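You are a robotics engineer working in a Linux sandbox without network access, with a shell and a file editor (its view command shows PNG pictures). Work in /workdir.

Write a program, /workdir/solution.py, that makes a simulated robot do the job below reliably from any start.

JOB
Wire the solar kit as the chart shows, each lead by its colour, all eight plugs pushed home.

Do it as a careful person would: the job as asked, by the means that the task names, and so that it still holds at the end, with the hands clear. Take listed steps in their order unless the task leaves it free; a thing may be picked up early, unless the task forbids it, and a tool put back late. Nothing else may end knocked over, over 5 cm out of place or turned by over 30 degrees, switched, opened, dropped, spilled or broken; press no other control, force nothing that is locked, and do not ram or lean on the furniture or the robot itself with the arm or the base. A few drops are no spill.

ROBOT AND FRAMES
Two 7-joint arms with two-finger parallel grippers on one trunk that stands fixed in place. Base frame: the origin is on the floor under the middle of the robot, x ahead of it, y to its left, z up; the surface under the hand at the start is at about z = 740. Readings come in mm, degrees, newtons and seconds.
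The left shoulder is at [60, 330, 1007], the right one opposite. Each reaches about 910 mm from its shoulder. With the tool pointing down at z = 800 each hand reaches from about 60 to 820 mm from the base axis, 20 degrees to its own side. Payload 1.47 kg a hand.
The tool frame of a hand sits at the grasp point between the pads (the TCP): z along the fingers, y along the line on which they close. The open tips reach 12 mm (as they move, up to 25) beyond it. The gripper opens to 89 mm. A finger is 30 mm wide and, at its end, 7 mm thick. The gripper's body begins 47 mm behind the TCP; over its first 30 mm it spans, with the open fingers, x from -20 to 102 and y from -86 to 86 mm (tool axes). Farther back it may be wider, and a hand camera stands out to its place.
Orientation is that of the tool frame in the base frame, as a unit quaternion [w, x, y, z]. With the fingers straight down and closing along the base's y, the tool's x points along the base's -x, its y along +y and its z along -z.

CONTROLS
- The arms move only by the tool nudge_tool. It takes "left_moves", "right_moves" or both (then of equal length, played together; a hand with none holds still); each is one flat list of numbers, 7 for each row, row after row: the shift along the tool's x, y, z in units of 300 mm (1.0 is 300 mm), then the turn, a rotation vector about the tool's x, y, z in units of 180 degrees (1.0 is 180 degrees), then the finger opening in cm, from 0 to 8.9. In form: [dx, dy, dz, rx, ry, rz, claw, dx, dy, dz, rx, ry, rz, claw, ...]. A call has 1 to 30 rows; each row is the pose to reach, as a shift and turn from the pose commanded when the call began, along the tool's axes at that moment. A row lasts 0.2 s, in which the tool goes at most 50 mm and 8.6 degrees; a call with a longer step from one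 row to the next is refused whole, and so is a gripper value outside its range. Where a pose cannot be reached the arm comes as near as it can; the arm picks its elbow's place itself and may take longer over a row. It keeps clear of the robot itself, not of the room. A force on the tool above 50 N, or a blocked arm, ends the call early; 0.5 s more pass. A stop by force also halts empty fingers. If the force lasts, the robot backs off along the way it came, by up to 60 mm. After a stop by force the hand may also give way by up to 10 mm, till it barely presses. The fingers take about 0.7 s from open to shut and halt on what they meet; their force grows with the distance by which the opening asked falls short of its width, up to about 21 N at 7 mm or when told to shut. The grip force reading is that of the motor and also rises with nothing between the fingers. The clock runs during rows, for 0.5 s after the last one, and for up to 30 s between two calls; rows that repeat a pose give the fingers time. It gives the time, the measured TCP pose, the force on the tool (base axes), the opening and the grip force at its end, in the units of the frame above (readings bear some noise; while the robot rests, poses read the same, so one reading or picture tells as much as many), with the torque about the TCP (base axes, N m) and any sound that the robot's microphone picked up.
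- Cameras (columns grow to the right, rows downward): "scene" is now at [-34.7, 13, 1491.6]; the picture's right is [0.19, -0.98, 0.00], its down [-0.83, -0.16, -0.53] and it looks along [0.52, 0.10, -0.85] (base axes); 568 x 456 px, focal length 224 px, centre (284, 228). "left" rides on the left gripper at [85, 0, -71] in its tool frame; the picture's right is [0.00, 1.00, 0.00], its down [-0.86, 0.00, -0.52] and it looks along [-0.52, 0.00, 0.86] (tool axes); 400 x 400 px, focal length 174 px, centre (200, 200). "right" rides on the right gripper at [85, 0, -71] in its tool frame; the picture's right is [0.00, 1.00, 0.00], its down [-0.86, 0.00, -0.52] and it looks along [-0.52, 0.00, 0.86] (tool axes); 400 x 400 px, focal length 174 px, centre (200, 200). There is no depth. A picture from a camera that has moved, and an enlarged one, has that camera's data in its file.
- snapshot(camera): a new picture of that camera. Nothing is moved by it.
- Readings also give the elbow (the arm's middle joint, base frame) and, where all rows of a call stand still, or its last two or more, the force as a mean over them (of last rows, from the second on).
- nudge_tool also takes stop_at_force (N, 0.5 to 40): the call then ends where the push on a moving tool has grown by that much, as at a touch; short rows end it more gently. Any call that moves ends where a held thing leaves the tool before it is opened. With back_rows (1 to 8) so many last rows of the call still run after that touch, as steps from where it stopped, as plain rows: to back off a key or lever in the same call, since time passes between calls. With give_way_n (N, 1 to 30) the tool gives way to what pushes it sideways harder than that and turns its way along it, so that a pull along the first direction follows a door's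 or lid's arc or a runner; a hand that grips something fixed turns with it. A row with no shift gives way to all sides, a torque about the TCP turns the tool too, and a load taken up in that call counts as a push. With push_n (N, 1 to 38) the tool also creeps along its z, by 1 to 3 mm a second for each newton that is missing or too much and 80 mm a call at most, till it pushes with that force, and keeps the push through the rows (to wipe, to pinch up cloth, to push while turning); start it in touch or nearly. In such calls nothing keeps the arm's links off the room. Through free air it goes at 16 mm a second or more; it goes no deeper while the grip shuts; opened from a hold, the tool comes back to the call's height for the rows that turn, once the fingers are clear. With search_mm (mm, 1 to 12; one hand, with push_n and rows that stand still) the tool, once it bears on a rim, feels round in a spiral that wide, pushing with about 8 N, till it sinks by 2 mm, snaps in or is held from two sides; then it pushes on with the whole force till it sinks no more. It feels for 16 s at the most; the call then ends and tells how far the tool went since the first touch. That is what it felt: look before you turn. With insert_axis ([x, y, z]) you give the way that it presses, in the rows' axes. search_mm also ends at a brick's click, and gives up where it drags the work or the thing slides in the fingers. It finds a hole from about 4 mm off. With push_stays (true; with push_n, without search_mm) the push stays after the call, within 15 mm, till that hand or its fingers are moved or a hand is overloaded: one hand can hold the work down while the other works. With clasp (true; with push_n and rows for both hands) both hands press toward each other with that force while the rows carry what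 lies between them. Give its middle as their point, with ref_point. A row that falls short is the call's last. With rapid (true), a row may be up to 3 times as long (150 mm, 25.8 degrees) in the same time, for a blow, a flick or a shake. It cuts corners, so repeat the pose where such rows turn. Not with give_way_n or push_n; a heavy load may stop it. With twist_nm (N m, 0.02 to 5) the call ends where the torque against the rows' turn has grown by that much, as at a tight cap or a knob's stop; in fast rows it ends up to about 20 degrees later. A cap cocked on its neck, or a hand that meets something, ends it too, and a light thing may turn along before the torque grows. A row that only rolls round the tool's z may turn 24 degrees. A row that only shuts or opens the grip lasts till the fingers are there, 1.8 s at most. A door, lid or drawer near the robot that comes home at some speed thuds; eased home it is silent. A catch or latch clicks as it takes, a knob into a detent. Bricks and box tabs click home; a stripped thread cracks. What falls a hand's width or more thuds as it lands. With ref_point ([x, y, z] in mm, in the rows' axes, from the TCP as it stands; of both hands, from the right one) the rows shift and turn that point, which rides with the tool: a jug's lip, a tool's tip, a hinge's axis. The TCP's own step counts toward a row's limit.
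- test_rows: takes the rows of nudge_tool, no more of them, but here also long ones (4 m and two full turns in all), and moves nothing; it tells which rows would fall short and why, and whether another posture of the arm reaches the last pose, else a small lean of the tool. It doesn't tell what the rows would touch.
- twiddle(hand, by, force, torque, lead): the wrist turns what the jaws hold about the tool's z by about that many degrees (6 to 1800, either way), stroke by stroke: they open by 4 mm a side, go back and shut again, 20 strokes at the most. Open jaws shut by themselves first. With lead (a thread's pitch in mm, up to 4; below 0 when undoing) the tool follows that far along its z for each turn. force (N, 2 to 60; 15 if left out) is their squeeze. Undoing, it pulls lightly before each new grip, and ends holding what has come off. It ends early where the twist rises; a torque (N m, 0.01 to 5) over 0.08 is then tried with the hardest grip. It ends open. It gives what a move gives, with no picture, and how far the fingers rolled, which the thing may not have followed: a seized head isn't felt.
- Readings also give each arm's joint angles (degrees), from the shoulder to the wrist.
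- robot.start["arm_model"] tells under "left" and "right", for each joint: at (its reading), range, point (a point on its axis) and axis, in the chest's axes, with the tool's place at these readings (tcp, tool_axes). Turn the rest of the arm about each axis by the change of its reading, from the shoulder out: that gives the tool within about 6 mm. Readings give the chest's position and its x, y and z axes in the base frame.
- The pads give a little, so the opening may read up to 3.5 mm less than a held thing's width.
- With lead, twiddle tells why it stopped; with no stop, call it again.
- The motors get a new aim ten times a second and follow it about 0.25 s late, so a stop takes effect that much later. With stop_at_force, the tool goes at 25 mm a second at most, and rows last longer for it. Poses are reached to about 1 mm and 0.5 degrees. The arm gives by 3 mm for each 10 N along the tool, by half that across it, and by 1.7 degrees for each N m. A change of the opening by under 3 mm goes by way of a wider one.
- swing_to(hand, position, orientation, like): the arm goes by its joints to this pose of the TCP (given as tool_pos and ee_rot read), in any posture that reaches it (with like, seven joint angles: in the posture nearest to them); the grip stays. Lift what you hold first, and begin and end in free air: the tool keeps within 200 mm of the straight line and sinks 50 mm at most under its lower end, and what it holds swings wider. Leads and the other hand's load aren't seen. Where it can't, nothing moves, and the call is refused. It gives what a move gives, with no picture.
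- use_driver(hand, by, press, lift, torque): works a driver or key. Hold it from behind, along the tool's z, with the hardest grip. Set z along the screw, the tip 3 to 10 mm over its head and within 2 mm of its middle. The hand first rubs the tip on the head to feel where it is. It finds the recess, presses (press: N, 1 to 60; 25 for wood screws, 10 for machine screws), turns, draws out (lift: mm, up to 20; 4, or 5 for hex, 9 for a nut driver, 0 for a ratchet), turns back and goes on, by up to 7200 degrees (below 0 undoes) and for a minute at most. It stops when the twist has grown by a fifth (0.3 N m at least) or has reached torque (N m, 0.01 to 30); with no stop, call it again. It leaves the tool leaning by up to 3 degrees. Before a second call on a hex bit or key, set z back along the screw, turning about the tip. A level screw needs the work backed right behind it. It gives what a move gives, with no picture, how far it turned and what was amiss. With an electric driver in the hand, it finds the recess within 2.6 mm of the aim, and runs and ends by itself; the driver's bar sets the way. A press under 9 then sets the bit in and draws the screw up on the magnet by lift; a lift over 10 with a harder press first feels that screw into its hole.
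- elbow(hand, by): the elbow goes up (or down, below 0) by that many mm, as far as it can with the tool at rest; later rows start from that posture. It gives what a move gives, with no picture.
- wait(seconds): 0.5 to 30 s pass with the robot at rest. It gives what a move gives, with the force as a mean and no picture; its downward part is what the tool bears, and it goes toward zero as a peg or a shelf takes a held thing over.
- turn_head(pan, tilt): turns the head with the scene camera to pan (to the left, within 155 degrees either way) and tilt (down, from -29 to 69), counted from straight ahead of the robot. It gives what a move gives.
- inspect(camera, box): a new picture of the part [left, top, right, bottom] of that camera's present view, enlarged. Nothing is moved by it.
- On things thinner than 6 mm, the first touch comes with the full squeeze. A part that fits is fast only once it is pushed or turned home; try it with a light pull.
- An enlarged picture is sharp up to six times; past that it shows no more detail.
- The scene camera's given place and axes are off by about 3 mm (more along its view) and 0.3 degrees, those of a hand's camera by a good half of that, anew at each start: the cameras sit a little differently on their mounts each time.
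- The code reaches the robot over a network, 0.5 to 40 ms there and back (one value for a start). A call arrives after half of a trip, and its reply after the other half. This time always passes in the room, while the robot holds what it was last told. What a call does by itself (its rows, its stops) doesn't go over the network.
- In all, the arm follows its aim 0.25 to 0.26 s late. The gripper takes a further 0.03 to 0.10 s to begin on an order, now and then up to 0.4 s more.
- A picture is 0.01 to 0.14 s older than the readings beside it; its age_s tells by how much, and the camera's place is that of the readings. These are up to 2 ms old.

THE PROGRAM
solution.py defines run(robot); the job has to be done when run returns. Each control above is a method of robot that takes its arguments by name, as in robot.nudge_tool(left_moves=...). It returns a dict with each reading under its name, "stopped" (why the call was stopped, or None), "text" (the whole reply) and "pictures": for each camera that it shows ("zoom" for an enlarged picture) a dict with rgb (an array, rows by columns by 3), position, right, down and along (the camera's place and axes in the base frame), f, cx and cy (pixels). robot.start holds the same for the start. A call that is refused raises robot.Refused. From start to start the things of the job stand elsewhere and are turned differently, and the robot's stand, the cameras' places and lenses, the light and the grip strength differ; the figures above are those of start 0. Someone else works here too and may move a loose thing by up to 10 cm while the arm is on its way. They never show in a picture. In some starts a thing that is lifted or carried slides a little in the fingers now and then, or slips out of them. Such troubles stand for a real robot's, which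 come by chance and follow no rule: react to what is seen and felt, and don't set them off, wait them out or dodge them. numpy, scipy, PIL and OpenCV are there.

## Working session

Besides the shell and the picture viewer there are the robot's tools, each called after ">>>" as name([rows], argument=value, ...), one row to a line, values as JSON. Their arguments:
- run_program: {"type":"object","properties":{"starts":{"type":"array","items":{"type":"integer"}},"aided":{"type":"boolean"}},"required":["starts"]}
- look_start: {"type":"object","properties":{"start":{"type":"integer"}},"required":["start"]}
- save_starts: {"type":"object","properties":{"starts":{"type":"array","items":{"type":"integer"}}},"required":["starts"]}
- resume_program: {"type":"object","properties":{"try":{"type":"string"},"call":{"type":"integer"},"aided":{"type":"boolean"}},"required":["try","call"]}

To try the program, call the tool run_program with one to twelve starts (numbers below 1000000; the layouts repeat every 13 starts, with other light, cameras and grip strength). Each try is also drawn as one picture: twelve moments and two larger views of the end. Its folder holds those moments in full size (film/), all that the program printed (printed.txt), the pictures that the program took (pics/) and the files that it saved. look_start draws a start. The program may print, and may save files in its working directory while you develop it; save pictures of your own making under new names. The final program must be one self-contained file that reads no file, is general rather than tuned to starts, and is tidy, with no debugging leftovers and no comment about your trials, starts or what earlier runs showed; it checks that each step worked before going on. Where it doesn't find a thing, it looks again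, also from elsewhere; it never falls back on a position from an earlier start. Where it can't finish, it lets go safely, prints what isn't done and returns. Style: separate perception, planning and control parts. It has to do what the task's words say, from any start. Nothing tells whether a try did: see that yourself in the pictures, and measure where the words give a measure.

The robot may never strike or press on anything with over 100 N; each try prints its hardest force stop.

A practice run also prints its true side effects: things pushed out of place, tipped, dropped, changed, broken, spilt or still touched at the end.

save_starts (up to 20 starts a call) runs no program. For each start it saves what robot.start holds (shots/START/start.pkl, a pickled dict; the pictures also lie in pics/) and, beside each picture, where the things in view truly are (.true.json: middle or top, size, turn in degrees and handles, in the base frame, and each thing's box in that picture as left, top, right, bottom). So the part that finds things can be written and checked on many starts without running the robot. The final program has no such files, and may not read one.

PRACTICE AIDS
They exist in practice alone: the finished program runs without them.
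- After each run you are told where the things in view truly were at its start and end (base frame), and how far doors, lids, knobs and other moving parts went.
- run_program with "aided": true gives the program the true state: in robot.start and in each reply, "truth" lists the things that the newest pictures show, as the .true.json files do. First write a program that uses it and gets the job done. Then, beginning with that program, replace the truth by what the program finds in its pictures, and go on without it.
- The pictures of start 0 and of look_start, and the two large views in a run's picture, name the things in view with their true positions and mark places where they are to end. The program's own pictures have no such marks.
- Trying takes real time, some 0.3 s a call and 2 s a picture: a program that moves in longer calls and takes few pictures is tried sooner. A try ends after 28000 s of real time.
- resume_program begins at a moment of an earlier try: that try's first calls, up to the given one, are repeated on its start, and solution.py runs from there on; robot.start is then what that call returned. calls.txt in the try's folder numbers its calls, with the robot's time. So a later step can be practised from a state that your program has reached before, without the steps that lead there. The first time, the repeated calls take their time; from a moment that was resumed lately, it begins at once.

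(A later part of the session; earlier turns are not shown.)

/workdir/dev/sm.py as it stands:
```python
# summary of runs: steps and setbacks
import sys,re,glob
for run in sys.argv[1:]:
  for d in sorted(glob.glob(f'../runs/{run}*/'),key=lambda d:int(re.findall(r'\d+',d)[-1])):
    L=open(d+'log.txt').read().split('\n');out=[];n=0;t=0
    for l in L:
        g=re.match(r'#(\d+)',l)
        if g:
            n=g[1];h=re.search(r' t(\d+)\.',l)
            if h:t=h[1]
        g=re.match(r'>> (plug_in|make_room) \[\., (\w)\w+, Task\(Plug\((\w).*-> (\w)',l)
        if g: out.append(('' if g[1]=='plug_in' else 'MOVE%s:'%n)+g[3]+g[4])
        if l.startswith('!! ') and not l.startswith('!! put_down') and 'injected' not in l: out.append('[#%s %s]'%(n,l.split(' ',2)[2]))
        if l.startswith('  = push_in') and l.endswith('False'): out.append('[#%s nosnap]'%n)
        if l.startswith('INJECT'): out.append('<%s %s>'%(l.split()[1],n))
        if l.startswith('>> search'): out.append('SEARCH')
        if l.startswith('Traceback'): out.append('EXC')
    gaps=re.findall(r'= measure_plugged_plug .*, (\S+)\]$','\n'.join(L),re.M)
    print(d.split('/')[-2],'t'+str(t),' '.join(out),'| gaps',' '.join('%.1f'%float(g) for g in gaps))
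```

>>> run_program(starts=[137410,826593,445915,62871,901,801417,635967,544344,37436,464799,833090,337700])

```text
start 137410: the program ran to its end; ended at 431 s after 356 calls; force stops 0; side effects: none; picture: runs/015_start137410/film.png
truly, at the start (base frame, mm): red lead middle [266.0, 344.0, 742.0]; red plug middle [397.0, 364.0, 746.0], turned -103.0 degrees; red plug middle [374.0, 267.0, 746.0], turned -103.0 degrees; white lead middle [345.0, 41.0, 742.0]; white plug middle [427.0, 60.0, 746.0], turned -66.0 degrees; white plug middle [468.0, -32.0, 746.0], turned -66.0 degrees; blue lead middle [247.0, 101.0, 742.0]; blue plug middle [379.0, 109.0, 746.0], turned -109.0 degrees; blue plug middle [347.0, 15.0, 746.0], turned -109.0 degrees; orange lead middle [304.0, -126.0, 742.0]; orange plug middle [432.0, -156.0, 746.0], turned -125.0 degrees; orange plug middle [375.0, -238.0, 746.0], turned -125.0 degrees
truly, at the end (base frame, mm): red lead middle [407.0, 241.0, 761.0]; red plug middle [524.0, 330.0, 782.0], turned -89.0 degrees; red plug middle [524.0, 160.0, 782.0], turned -90.0 degrees; white lead middle [430.0, -6.0, 763.0]; white plug middle [524.0, 110.0, 782.0], turned -90.0 degrees; white plug middle [524.0, -160.0, 782.0], turned -89.0 degrees; blue lead middle [425.0, -83.0, 764.0]; blue plug middle [524.0, 60.0, 782.0], turned -90.0 degrees; blue plug middle [524.0, -230.0, 782.0], turned -90.0 degrees; orange lead middle [405.0, -46.0, 757.0]; orange plug middle [524.0, 10.0, 782.0], turned -90.0 degrees; orange plug middle [524.0, -90.0, 782.0], turned -91.0 degrees; lantern cell middle [333.0, -530.0, 769.0], turned -90.0 degrees; lantern cell middle [333.0, -575.0, 769.0], turned -90.0 degrees;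 lamp tower middle [463.0, -540.0, 760.0], turned -90.0 degrees; lantern cell middle [333.0, -620.0, 769.0], turned -90.0 degrees
Setback: the blue plug has slid in the fingers.
All eight plugs are home.
clock 431.3

start 826593: the program ran to its end; ended at 528 s after 425 calls; force stops 0; side effects: none; picture: runs/015_start826593/film.png
truly, at the start (base frame, mm): red lead middle [418.0, 349.0, 743.0]; red plug middle [519.0, 438.0, 746.0], turned -69.0 degrees; red plug middle [547.0, 347.0, 746.0], turned -70.0 degrees; white lead middle [466.0, 269.0, 743.0]; white plug middle [598.0, 280.0, 746.0], turned -108.0 degrees; white plug middle [568.0, 184.0, 746.0], turned -108.0 degrees; blue lead middle [452.0, -17.0, 742.0]; blue plug middle [576.0, 28.0, 746.0], turned -92.0 degrees; blue plug middle [572.0, -72.0, 746.0], turned -92.0 degrees; orange lead middle [378.0, -79.0, 743.0]; orange plug middle [498.0, -22.0, 746.0], turned -87.0 degrees; orange plug middle [503.0, -122.0, 746.0], turned -87.0 degrees
truly, at the end (base frame, mm): red lead middle [507.0, 294.0, 760.0]; red plug middle [624.0, 380.0, 782.0], turned -90.0 degrees; red plug middle [624.0, 210.0, 782.0], turned -90.0 degrees; white lead middle [520.0, 26.0, 762.0]; white plug middle [624.0, 160.0, 782.0], turned -90.0 degrees; white plug middle [624.0, -110.0, 782.0], turned -91.0 degrees; blue lead middle [526.0, -36.0, 760.0]; blue plug middle [624.0, 110.0, 782.0], turned -90.0 degrees; blue plug middle [624.0, -180.0, 782.0], turned -90.0 degrees; orange lead middle [505.0, 16.0, 757.0]; orange plug middle [624.0, 60.0, 782.0], turned -91.0 degrees; orange plug middle [624.0, -40.0, 782.0], turned -90.0 degrees; lantern cell middle [433.0, -480.0, 769.0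], turned -90.0 degrees; lantern cell middle [433.0, -525.0, 769.0], turned -90.0 degrees; lantern cell middle [433.0, -570.0, 769.0], turned -90.0 degrees; lamp tower middle [563.0, -490.0, 760.0], turned -90.0 degrees
Setback: the right hand stopped: out of reach.
Setback: there is no room for the hand at the white plug.
Setback: there is no room for the hand at the white plug.
All eight plugs are home.
clock 527.7

start 445915: the program ran to its end; ended at 449 s after 364 calls; force stops 0; side effects: none; picture: runs/015_start445915/film.png
truly, at the start (base frame, mm): red lead middle [374.0, 370.0, 742.0]; red plug middle [501.0, 409.0, 746.0], turned -95.0 degrees; red plug middle [492.0, 309.0, 746.0], turned -95.0 degrees; white lead middle [280.0, 59.0, 742.0]; white plug middle [411.0, 81.0, 746.0], turned -103.0 degrees; white plug middle [388.0, -17.0, 746.0], turned -103.0 degrees; blue lead middle [279.0, 108.0, 743.0]; blue plug middle [409.0, 131.0, 746.0], turned -102.0 degrees; blue plug middle [388.0, 33.0, 746.0], turned -103.0 degrees; orange lead middle [263.0, -103.0, 742.0]; orange plug middle [395.0, -118.0, 746.0], turned -119.0 degrees; orange plug middle [346.0, -206.0, 746.0], turned -119.0 degrees
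truly, at the end (base frame, mm): red lead middle [407.0, 244.0, 760.0]; red plug middle [524.0, 330.0, 782.0], turned -90.0 degrees; red plug middle [524.0, 160.0, 782.0], turned -91.0 degrees; white lead middle [420.0, -24.0, 763.0]; white plug middle [524.0, 110.0, 782.0], turned -90.0 degrees; white plug middle [524.0, -160.0, 782.0], turned -91.0 degrees; blue lead middle [425.0, -86.0, 763.0]; blue plug middle [524.0, 60.0, 782.0], turned -89.0 degrees; blue plug middle [524.0, -230.0, 782.0], turned -91.0 degrees; orange lead middle [405.0, -30.0, 757.0]; orange plug middle [524.0, 10.0, 782.0], turned -90.0 degrees; orange plug middle [524.0, -90.0, 782.0], turned -90.0 degrees; lantern cell middle [333.0, -530.0, 769.0], turned -90.0 degrees; lantern cell middle [333.0, -575.0, 769.0], turned -90.0 degrees; lamp tower middle [463.0, -540.0, 760.0], turned -90.0 degrees; lantern cell middle [333.0, -620.0, 769.0], turned -90.0 degrees
All eight plugs are home.
clock 448.6

start 62871: the program ran to its end; ended at 449 s after 367 calls; force stops 0; side effects: none; picture: runs/015_start62871/film.png
truly, at the start (base frame, mm): red lead middle [283.0, 289.0, 742.0]; red plug middle [387.0, 371.0, 746.0], turned -74.0 degrees; red plug middle [415.0, 275.0, 746.0], turned -74.0 degrees; white lead middle [283.0, 37.0, 743.0]; white plug middle [413.0, 69.0, 746.0], turned -91.0 degrees; white plug middle [395.0, -30.0, 746.0], turned -97.0 degrees; blue lead middle [283.0, 50.0, 744.0]; blue plug middle [404.0, 117.0, 746.0], turned -83.0 degrees; blue plug middle [402.0, 22.0, 746.0], turned -82.0 degrees; orange lead middle [279.0, -290.0, 742.0]; orange plug middle [349.0, -178.0, 746.0], turned -54.0 degrees; orange plug middle [408.0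, -260.0, 746.0], turned -54.0 degrees
truly, at the end (base frame, mm): red lead middle [407.0, 242.0, 761.0]; red plug middle [523.0, 330.0, 782.0], turned -89.0 degrees; red plug middle [524.0, 160.0, 782.0], turned -90.0 degrees; white lead middle [421.0, -26.0, 759.0]; white plug middle [524.0, 110.0, 782.0], turned -90.0 degrees; white plug middle [524.0, -160.0, 782.0], turned -90.0 degrees; blue lead middle [426.0, -86.0, 760.0]; blue plug middle [524.0, 60.0, 783.0], turned -90.0 degrees; blue plug middle [524.0, -230.0, 782.0], turned -90.0 degrees; orange lead middle [404.0, -32.0, 760.0]; orange plug middle [524.0, 10.0, 782.0], turned -90.0 degrees; orange plug middle [524.0, -90.0, 782.0], turned -90.0 degrees; lantern cell middle [333.0, -530.0, 769.0], turned -90.0 degrees; lantern cell middle [333.0, -575.0, 769.0], turned -90.0 degrees; lamp tower middle [463.0, -540.0, 760.0], turned -90.0 degrees; lantern cell middle [333.0, -620.0, 769.0], turned -90.0 degrees
Setback: the orange plug has slid in the fingers.
All eight plugs are home.
clock 449.1

start 901: the program ran to its end; ended at 407 s after 343 calls; force stops 0; side effects: none; picture: runs/015_start901/film.png
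truly, at the start (base frame, mm): red lead middle [316.0, 223.0, 742.0]; red plug middle [453.0, 228.0, 746.0], turned -110.0 degrees; red plug middle [404.0, 122.0, 746.0], turned -111.0 degrees; white lead middle [363.0, 114.0, 743.0]; white plug middle [488.0, 160.0, 746.0], turned -93.0 degrees; white plug middle [484.0, 60.0, 746.0], turned -91.0 degrees; blue lead middle [275.0, 4.0, 743.0]; blue plug middle [339.0, 119.0, 746.0], turned -46.0 degrees; blue plug middle [401.0, 43.0, 746.0], turned -52.0 degrees; orange lead middle [331.0, -176.0, 742.0]; orange plug middle [450.0, -119.0, 746.0], turned -87.0 degrees; orange plug middle [456.0, -219.0, 746.0], turned -87.0 degrees
truly, at the end (base frame, mm): red lead middle [407.0, 242.0, 761.0]; red plug middle [523.0, 330.0, 783.0], turned -89.0 degrees; red plug middle [524.0, 160.0, 782.0], turned -90.0 degrees; white lead middle [425.0, -36.0, 764.0]; white plug middle [524.0, 110.0, 782.0], turned -90.0 degrees; white plug middle [524.0, -160.0, 782.0], turned -90.0 degrees; blue lead middle [425.0, -80.0, 764.0]; blue plug middle [524.0, 60.0, 782.0], turned -89.0 degrees; blue plug middle [524.0, -229.0, 782.0], turned -91.0 degrees; orange lead middle [405.0, -44.0, 757.0]; orange plug middle [523.0, 10.0, 782.0], turned -90.0 degrees; orange plug middle [524.0, -90.0, 782.0], turned -90.0 degrees; lantern cell middle [333.0, -530.0, 769.0], turned -90.0 degrees; lantern cell middle [333.0, -575.0, 769.0], turned -90.0 degrees; lamp tower middle [463.0, -540.0, 760.0], turned -90.0 degrees; lantern cell middle [333.0, -620.0, 769.0], turned -90.0 degrees
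All eight plugs are home.
clock 407.0

start 801417: the program ran to its end; ended at 426 s after 354 calls; force stops 0; side effects: none; picture: runs/015_start801417/film.png
truly, at the start (base frame, mm): red lead middle [335.0, 267.0, 743.0]; red plug middle [468.0, 301.0, 746.0], turned -93.0 degrees; red plug middle [445.0, 200.0, 746.0], turned -96.0 degrees; white lead middle [302.0, 180.0, 742.0]; white plug middle [414.0, 253.0, 746.0], turned -80.0 degrees; white plug middle [432.0, 154.0, 746.0], turned -80.0 degrees; blue lead middle [266.0, 24.0, 742.0]; blue plug middle [390.0, 72.0, 746.0], turned -91.0 degrees; blue plug middle [388.0, -28.0, 746.0], turned -91.0 degrees; orange lead middle [274.0, -153.0, 742.0]; orange plug middle [401.0, -117.0, 746.0], turned -96.0 degrees; orange plug middle [390.0, -216.0, 746.0], turned -96.0 degrees
truly, at the end (base frame, mm): red lead middle [407.0, 292.0, 761.0]; red plug middle [524.0, 380.0, 782.0], turned -90.0 degrees; red plug middle [524.0, 210.0, 783.0], turned -90.0 degrees; white lead middle [419.0, 24.0, 764.0]; white plug middle [524.0, 160.0, 782.0], turned -89.0 degrees; white plug middle [524.0, -110.0, 782.0], turned -90.0 degrees; blue lead middle [426.0, -34.0, 760.0]; blue plug middle [524.0, 110.0, 782.0], turned -90.0 degrees; blue plug middle [524.0, -180.0, 782.0], turned -90.0 degrees; orange lead middle [404.0, 17.0, 758.0]; orange plug middle [524.0, 60.0, 782.0], turned -90.0 degrees; orange plug middle [524.0, -40.0, 782.0], turned -90.0 degrees; lantern cell middle [333.0, -480.0, 769.0], turned -90.0 degrees; lantern cell middle [333.0, -525.0, 769.0], turned -90.0 degrees; lantern cell middle [333.0, -570.0, 769.0], turned -90.0 degrees; lamp tower middle [463.0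, -490.0, 760.0], turned -90.0 degrees
All eight plugs are home.
clock 426.0

start 635967: the program ran to its end; ended at 487 s after 430 calls; force stops 0; side effects: none; picture: runs/015_start635967/film.png
truly, at the start (base frame, mm): red lead middle [456.0, 180.0, 742.0]; red plug middle [572.0, 245.0, 746.0], turned -83.0 degrees; red plug middle [584.0, 145.0, 746.0], turned -83.0 degrees; white lead middle [450.0, 58.0, 742.0]; white plug middle [581.0, 77.0, 746.0], turned -104.0 degrees; white plug middle [557.0, -20.0, 746.0], turned -104.0 degrees; blue lead middle [451.0, -10.0, 743.0]; blue plug middle [577.0, 30.0, 746.0], turned -94.0 degrees; blue plug middle [570.0, -69.0, 746.0], turned -94.0 degrees; orange lead middle [372.0, -130.0, 742.0]; orange plug middle [504.0, -119.0, 746.0], turned -108.0 degrees; orange plug middle [474.0, -215.0, 746.0], turned -108.0 degrees
truly, at the end (base frame, mm): red lead middle [507.0, 245.0, 760.0]; red plug middle [623.0, 330.0, 782.0], turned -88.0 degrees; red plug middle [623.0, 159.0, 783.0], turned -87.0 degrees; white lead middle [520.0, -23.0, 761.0]; white plug middle [622.0, 110.0, 782.0], turned -89.0 degrees; white plug middle [624.0, -160.0, 782.0], turned -90.0 degrees; blue lead middle [525.0, -87.0, 762.0]; blue plug middle [623.0, 60.0, 782.0], turned -88.0 degrees; blue plug middle [624.0, -230.0, 783.0], turned -91.0 degrees; orange lead middle [504.0, -47.0, 759.0]; orange plug middle [624.0, 10.0, 782.0], turned -90.0 degrees; orange plug middle [624.0, -90.0, 782.0], turned -91.0 degrees; lantern cell middle [433.0, -530.0, 769.0], turned -90.0 degrees; lantern cell middle [433.0, -575.0, 769.0], turned -90.0 degrees; lantern cell middle [433.0, -620.0, 769.0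], turned -90.0 degrees; lamp tower middle [563.0, -540.0, 760.0], turned -90.0 degrees
Setback: the fingers closed to 7.0 mm.
All eight plugs are home.
clock 487.2

start 544344: the program ran to its end; ended at 572 s after 461 calls; force stops 0; side effects: none; picture: runs/015_start544344/film.png
truly, at the start (base frame, mm): red lead middle [261.0, 261.0, 743.0]; red plug middle [388.0, 315.0, 746.0], turned -88.0 degrees; red plug middle [378.0, 217.0, 746.0], turned -89.0 degrees; white lead middle [348.0, 70.0, 742.0]; white plug middle [430.0, 175.0, 746.0], turned -60.0 degrees; white plug middle [479.0, 87.0, 746.0], turned -60.0 degrees; blue lead middle [274.0, 145.0, 744.0]; blue plug middle [405.0, 124.0, 746.0], turned -120.0 degrees; blue plug middle [353.0, 39.0, 746.0], turned -122.0 degrees; orange lead middle [263.0, -132.0, 742.0]; orange plug middle [378.0, -66.0, 746.0], turned -82.0 degrees; orange plug middle [391.0, -165.0, 746.0], turned -82.0 degrees
truly, at the end (base frame, mm): red lead middle [442.0, 202.0, 768.0]; red plug middle [523.0, 329.0, 782.0], turned -86.0 degrees; red plug middle [524.0, 160.0, 782.0], turned -90.0 degrees; white lead middle [420.0, -24.0, 761.0]; white plug middle [524.0, 110.0, 782.0], turned -89.0 degrees; white plug middle [524.0, -160.0, 782.0], turned -90.0 degrees; blue lead middle [427.0, -73.0, 761.0]; blue plug middle [523.0, 59.0, 781.0], turned -87.0 degrees; blue plug middle [524.0, -229.0, 782.0], turned -92.0 degrees; orange lead middle [405.0, -38.0, 756.0]; orange plug middle [524.0, 10.0, 782.0], turned -90.0 degrees; orange plug middle [524.0, -90.0, 782.0], turned -90.0 degrees; lantern cell middle [333.0, -530.0, 769.0], turned -90.0 degrees; lantern cell middle [333.0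, -575.0, 769.0], turned -90.0 degrees; lamp tower middle [463.0, -540.0, 760.0], turned -90.0 degrees; lantern cell middle [333.0, -620.0, 769.0], turned -90.0 degrees
Setback: the red plug has slid in the fingers.
All eight plugs are home.
clock 571.8

start 37436: the program ran to its end; ended at 416 s after 337 calls; force stops 0; side effects: none; picture: runs/015_start37436/film.png
truly, at the start (base frame, mm): red lead middle [314.0, 326.0, 742.0]; red plug middle [426.0, 397.0, 746.0], turned -80.0 degrees; red plug middle [444.0, 298.0, 746.0], turned -80.0 degrees; white lead middle [337.0, 201.0, 742.0]; white plug middle [464.0, 239.0, 746.0], turned -95.0 degrees; white plug middle [454.0, 140.0, 746.0], turned -95.0 degrees; blue lead middle [367.0, 30.0, 742.0]; blue plug middle [492.0, 75.0, 746.0], turned -92.0 degrees; blue plug middle [488.0, -25.0, 746.0], turned -92.0 degrees; orange lead middle [281.0, -275.0, 742.0]; orange plug middle [367.0, -174.0, 746.0], turned -63.0 degrees; orange plug middle [413.0, -264.0, 746.0], turned -63.0 degrees
truly, at the end (base frame, mm): red lead middle [407.0, 242.0, 761.0]; red plug middle [523.0, 330.0, 783.0], turned -90.0 degrees; red plug middle [524.0, 160.0, 782.0], turned -90.0 degrees; white lead middle [420.0, -24.0, 763.0]; white plug middle [523.0, 110.0, 782.0], turned -90.0 degrees; white plug middle [524.0, -160.0, 782.0], turned -90.0 degrees; blue lead middle [426.0, -84.0, 759.0]; blue plug middle [524.0, 60.0, 782.0], turned -90.0 degrees; blue plug middle [524.0, -230.0, 782.0], turned -91.0 degrees; orange lead middle [404.0, -34.0, 757.0]; orange plug middle [524.0, 10.0, 782.0], turned -90.0 degrees; orange plug middle [524.0, -90.0, 782.0], turned -90.0 degrees; lantern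 cell middle [333.0, -530.0, 769.0], turned -90.0 degrees; lantern cell middle [333.0, -575.0, 769.0], turned -90.0 degrees; lamp tower middle [463.0, -540.0, 760.0], turned -90.0 degrees; lantern cell middle [333.0, -620.0, 769.0], turned -90.0 degrees
All eight plugs are home.
clock 415.7

start 464799: the program ran to its end; ended at 408 s after 340 calls; force stops 0; side effects: none; picture: runs/015_start464799/film.png
truly, at the start (base frame, mm): red lead middle [277.0, 341.0, 742.0]; red plug middle [407.0, 319.0, 746.0], turned -122.0 degrees; red plug middle [355.0, 234.0, 746.0], turned -122.0 degrees; white lead middle [361.0, 52.0, 742.0]; white plug middle [490.0, 75.0, 746.0], turned -100.0 degrees; white plug middle [471.0, -23.0, 746.0], turned -98.0 degrees; blue lead middle [294.0, 52.0, 743.0]; blue plug middle [380.0, 139.0, 746.0], turned -67.0 degrees; blue plug middle [432.0, 62.0, 746.0], turned -75.0 degrees; orange lead middle [326.0, -198.0, 742.0]; orange plug middle [452.0, -158.0, 746.0], turned -95.0 degrees; orange plug middle [444.0, -258.0, 746.0], turned -95.0 degrees
truly, at the end (base frame, mm): red lead middle [407.0, 249.0, 760.0]; red plug middle [524.0, 330.0, 782.0], turned -90.0 degrees; red plug middle [524.0, 160.0, 782.0], turned -91.0 degrees; white lead middle [421.0, -23.0, 760.0]; white plug middle [524.0, 110.0, 782.0], turned -90.0 degrees; white plug middle [524.0, -160.0, 782.0], turned -90.0 degrees; blue lead middle [425.0, -85.0, 764.0]; blue plug middle [524.0, 60.0, 782.0], turned -90.0 degrees; blue plug middle [524.0, -230.0, 782.0], turned -90.0 degrees; orange lead middle [405.0, -45.0, 758.0]; orange plug middle [524.0, 10.0, 782.0], turned -90.0 degrees; orange plug middle [524.0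, -90.0, 782.0], turned -90.0 degrees; lantern cell middle [333.0, -530.0, 769.0], turned -90.0 degrees; lantern cell middle [333.0, -575.0, 769.0], turned -90.0 degrees; lamp tower middle [463.0, -540.0, 760.0], turned -90.0 degrees; lantern cell middle [333.0, -620.0, 769.0], turned -90.0 degrees
All eight plugs are home.
clock 408.5

start 833090: the program ran to its end; ended at 393 s after 327 calls; force stops 0; side effects: none; picture: runs/015_start833090/film.png
truly, at the start (base frame, mm): red lead middle [247.0, 267.0, 742.0]; red plug middle [377.0, 243.0, 746.0], turned -123.0 degrees; red plug middle [323.0, 159.0, 746.0], turned -123.0 degrees; white lead middle [338.0, -4.0, 743.0]; white plug middle [458.0, 50.0, 746.0], turned -86.0 degrees; white plug middle [464.0, -50.0, 746.0], turned -87.0 degrees; blue lead middle [328.0, -67.0, 742.0]; blue plug middle [446.0, -12.0, 746.0], turned -85.0 degrees; blue plug middle [454.0, -112.0, 746.0], turned -85.0 degrees; orange lead middle [343.0, -199.0, 742.0]; orange plug middle [474.0, -176.0, 746.0], turned -102.0 degrees; orange plug middle [453.0, -274.0, 746.0], turned -102.0 degrees
truly, at the end (base frame, mm): red lead middle [407.0, 242.0, 760.0]; red plug middle [524.0, 330.0, 782.0], turned -91.0 degrees; red plug middle [524.0, 160.0, 782.0], turned -90.0 degrees; white lead middle [420.0, -23.0, 760.0]; white plug middle [524.0, 110.0, 782.0], turned -90.0 degrees; white plug middle [524.0, -159.0, 782.0], turned -91.0 degrees; blue lead middle [426.0, -83.0, 759.0]; blue plug middle [524.0, 60.0, 782.0], turned -90.0 degrees; blue plug middle [524.0, -230.0, 782.0], turned -90.0 degrees; orange lead middle [404.0, -44.0, 759.0]; orange plug middle [524.0, 10.0, 782.0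], turned -90.0 degrees; orange plug middle [524.0, -90.0, 782.0], turned -90.0 degrees; lantern cell middle [333.0, -530.0, 769.0], turned -90.0 degrees; lantern cell middle [333.0, -575.0, 769.0], turned -90.0 degrees; lamp tower middle [463.0, -540.0, 760.0], turned -90.0 degrees; lantern cell middle [333.0, -620.0, 769.0], turned -90.0 degrees
All eight plugs are home.
clock 393.0

start 337700: the program ran to its end; ended at 454 s after 367 calls; force stops 0; side effects: none; picture: runs/015_start337700/film.png
truly, at the start (base frame, mm): red lead middle [275.0, 306.0, 743.0]; red plug middle [407.0, 311.0, 746.0], turned -110.0 degrees; red plug middle [373.0, 217.0, 746.0], turned -110.0 degrees; white lead middle [375.0, 194.0, 742.0]; white plug middle [503.0, 226.0, 746.0], turned -98.0 degrees; white plug middle [489.0, 127.0, 746.0], turned -98.0 degrees; blue lead middle [329.0, -105.0, 743.0]; blue plug middle [400.0, 1.0, 746.0], turned -61.0 degrees; blue plug middle [466.0, -80.0, 746.0], turned -60.0 degrees; orange lead middle [311.0, -138.0, 743.0]; orange plug middle [442.0, -135.0, 746.0], turned -110.0 degrees; orange plug middle [409.0, -229.0, 746.0], turned -110.0 degrees
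truly, at the end (base frame, mm): red lead middle [407.0, 249.0, 761.0]; red plug middle [524.0, 330.0, 782.0], turned -90.0 degrees; red plug middle [524.0, 160.0, 782.0], turned -90.0 degrees; white lead middle [420.0, -24.0, 760.0]; white plug middle [524.0, 110.0, 782.0], turned -90.0 degrees; white plug middle [524.0, -160.0, 782.0], turned -90.0 degrees; blue lead middle [444.0, -65.0, 768.0]; blue plug middle [524.0, 60.0, 782.0], turned -90.0 degrees; blue plug middle [524.0, -230.0, 782.0], turned -91.0 degrees; orange lead middle [431.0, -71.0, 761.0]; orange plug middle [524.0, 10.0, 782.0], turned -88.0 degrees; orange plug middle [524.0, -90.0, 782.0], turned -90.0 degrees; lantern cell middle [333.0, -530.0, 769.0], turned -90.0 degrees; lantern cell middle [333.0, -575.0, 769.0], turned -90.0 degrees; lamp tower middle [463.0, -540.0, 760.0], turned -90.0 degrees; lantern cell middle [333.0, -620.0, 769.0], turned -90.0 degrees
All eight plugs are home.
clock 454.2
```

```bash
cd /workdir/dev; ls; python sm.py 015 | head -120
```

```text
build.py
cache.py
cmp.py
dbg.py
ed.py
exp1.py
heads.py
inj.py
lg.sh
lib.py
mod.py
moves.py
old
p0_head.py
p1_perception.py
p2_planning.py
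p3_control.py
seated.pkl
sh2.py
show.py
sm.py
t1.py
t10.py
t11.py
t12.py
t13.py
t14.py
t15.py
t16.py
t17.py
t18.py
t19.py
t2.py
t20.py
t21.py
t22.py
t23.py
t24.py
t25.py
t26.py
t3.py
t4.py
t5.py
t6.py
t7.py
t8.py
t9.py
util.py
015_start901 t406 o3 oA bC w1 wB b2 rS rP | gaps 0.1 -0.1 -0.5 -0.2 0.3 -0.3 0.1 -0.0
015_start37436 t414 b2 bC o3 oA wB w1 rS rP | gaps 0.1 0.1 0.3 -0.3 -0.4 -0.1 -0.1 -0.2
015_start62871 t448 bC rS rP wB MOVE168:b2 b2 w1 o3 oA [#309 the orange plug has slid in the fingers] oA | gaps 0.1 -0.1 -0.2 -0.4 -0.5 -0.3 0.1 -0.3
015_start137410 t430 o3 oA w1 wB b2 bC [#222 the blue plug has slid in the fingers] bC rS rP | gaps -0.1 -0.2 -0.5 -0.5 -0.3 -0.3 0.4 -0.1
015_start337700 t453 b2 bC o3 oA rP wB MOVE240:rS rS MOVE295:w1 w1 | gaps -0.1 -0.2 -0.5 -0.4 -0.0 -0.4 -0.0 -0.2
015_start445915 t447 o3 oA rS rP MOVE170:bC b2 bC w1 MOVE295:wB wB | gaps 0.0 -0.1 -0.4 -0.3 -0.3 -0.3 0.1 -0.3
015_start464799 t407 o3 oA w1 bC wB b2 rP rS | gaps -0.0 0.0 -0.4 -0.3 -0.2 -0.2 0.1 -0.2
015_start544344 t570 o3 oA bC b2 rP MOVE209:rS MOVE227:wB wB w1 MOVE320:rS rS [#352 the red plug has slid in the fingers] MOVE358:rS rS [#421 nosnap] [#445 nosnap] | gaps 1.1 0.8 0.0 -0.1 0.7 0.5 -0.1 -0.0 0.0 0.3
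015_start635967 t486 rP [#46 nosnap] rS [#103 nosnap] b2 [#164 nosnap] o3 bC oA wB MOVE348:w1 [#355 the fingers closed to 7.0 mm] MOVE361:w1 w1 | gaps 2.3 0.2 2.4 -0.0 2.6 -0.3 0.2 -0.0 0.7 -0.2 -0.3 -0.1 0.0 -0.2
015_start801417 t425 rP rS b2 o3 bC oA wB MOVE282:w1 w1 | gaps 0.0 -0.2 -0.5 -0.4 -0.1 -0.1 0.1 -0.2
015_start826593 t526 o3 oA bC wB [#131 the right hand stopped: out of reach] MOVE137:b2 b2 rS rP wB w1 [#308 there is no room for the hand at the white plug] w1 [#318 there is no room for the hand at the white plug] MOVE323:w1 MOVE339:w1 MOVE356:w1 w1 | gaps 0.1 -0.1 -0.5 -0.3 -0.2 -0.2 0.2 -0.3
015_start833090 t392 w1 b2 o3 bC oA wB rS rP | gaps 0.2 0.0 -0.2 -0.2 -0.4 -0.2 0.6 0.1
```

```bash
cd /workdir/dev; wc -l p*.py; cat p0_head.py; cat build.py
```

```text
  138 p0_head.py
  557 p1_perception.py
  367 p2_planning.py
  521 p3_control.py
 1583 total
"""Wire the solar kit as its chart shows.

The head camera finds the sockets and reads their labels and the chart. Then, until every socket
shows a seated plug of the right colour, the bench is surveyed and one plug is dealt with: a hand
measures it with its own camera, picks it up and pushes it in until it snaps. A plug that cannot
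be gripped properly where it lies is first moved into the open.

Lengths are in mm, angles in degrees, forces in N, and places in the robot's base frame.
"""
from collections import Counter
from contextlib import suppress
from dataclasses import dataclass, field, replace
from functools import lru_cache
from itertools import product

import cv2
import numpy as np
from scipy import ndimage
from scipy.optimize import least_squares, linear_sum_assignment
from scipy.spatial.transform import Rotation

UP = np.array([0.0, 0.0, 1.0])
BENCH_Z = 740.0

# The parts. Places along a plug count from its middle toward its pin.
PLUG_RADIUS = 6.0
PLUG_TIP = 24.0
PLUG_FRONT = 16.0
PLUG_REAR = -13.0
PLUG_TAIL = -24.0
SLEEVE_RADIUS = 2.8
PIN_LENGTH = PLUG_TIP - PLUG_FRONT
CABLE_LENGTH = 400.0
SOCKET_RADIUS = 9.0
SOCKET_RECESS = 1.5

COLOURS = ("red", "white", "blue", "orange")
UNIT_LABELS = ("SOLAR", "1", "2", "3")
DEVICE_LABELS = ("PANEL", "A", "B", "C")


class Setback(Exception):
    """A step did not work out."""


def unit(vector):
    return vector / np.linalg.norm(vector, axis=-1, keepdims=True)


def heading(yaw):
    """The level direction with this yaw."""
    return np.array([np.cos(np.radians(yaw)), np.sin(np.radians(yaw)), 0.0])


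def yaw_of(direction):
    return float(np.degrees(np.arctan2(direction[1], direction[0])))


def left_of(direction):
    return unit(np.cross(UP, direction))


def at_height(point, z):
    return np.array([point[0], point[1], z])


def path_length(points):
    return np.linalg.norm(np.diff(points, axis=0), axis=1).sum()


@dataclass(eq=False)
class Plug:
    colour: str
    centre: np.ndarray
    axis: np.ndarray

    def at(self, along):
        return self.centre + along * self.axis

    def is_near(self, other, reach):
        return self.colour == other.colour and np.linalg.norm(self.centre - other.centre) < reach

    @property
    def pitch(self):
        return np.degrees(np.arcsin(self.axis[2]))


@dataclass(eq=False)
class Socket:
    """A socket at `position` for the head camera, and at `seen_by[side]` for a hand's camera."""
    label: str
    position: np.ndarray
    colour: str = ""
    seen_by: dict = field(default_factory=dict)
    filled: bool = False
    checked: bool = False

    def seated_plug(self, inward, side=None):
        """Its plug, pushed home, as that hand's camera or else the head camera would see it."""
        mouth = self.seen_by.get(side, self.position)
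        return Plug(self.colour, mouth - PLUG_FRONT * inward, inward)


@dataclass
class Kit:
    """The row of devices: a point on the foot of its front, and the way plugs go in."""
    foot: np.ndarray
    inward: np.ndarray
    sockets: list = field(default_factory=list)

    @property
    def left(self):
        return left_of(self.inward)

    def distance(self, points):
        """How far points lie in front of the devices."""
        return (self.foot - points) @ self.inward

    def place(self, distance, left, height):
        return self.foot - distance * self.inward + left * self.left + height * UP

    def shift(self, vector):
        self.foot = self.foot + vector
        for socket in self.sockets:
            socket.position = socket.position + vector

    def sockets_for(self, colour):
        return [socket for socket in self.sockets if socket.colour == colour]

    def other_socket(self, socket):
        """The socket for the other end of this one's lead."""
        return next(other for other in self.sockets_for(socket.colour) if other is not socket)

    def own_side(self, socket):
        """The direction along the kit in which a socket lies from its lead's other socket."""
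        return np.sign((socket.position - self.other_socket(socket).position) @ self.left) * self.left


import glob,sys,os
d=os.path.dirname(os.path.abspath(__file__))
s='\n\n\n'.join(open(f).read().strip('\n') for f in sorted(glob.glob(d+'/p[0-9]_*.py')))+'\n'
for x in sys.argv[1:]: s+=open(d+'/'+x+'.py').read()
compile(s,'solution.py','exec')
open(d+'/../solution.py','w').write(s)
print(len(s.split('\n')),'lines')
```

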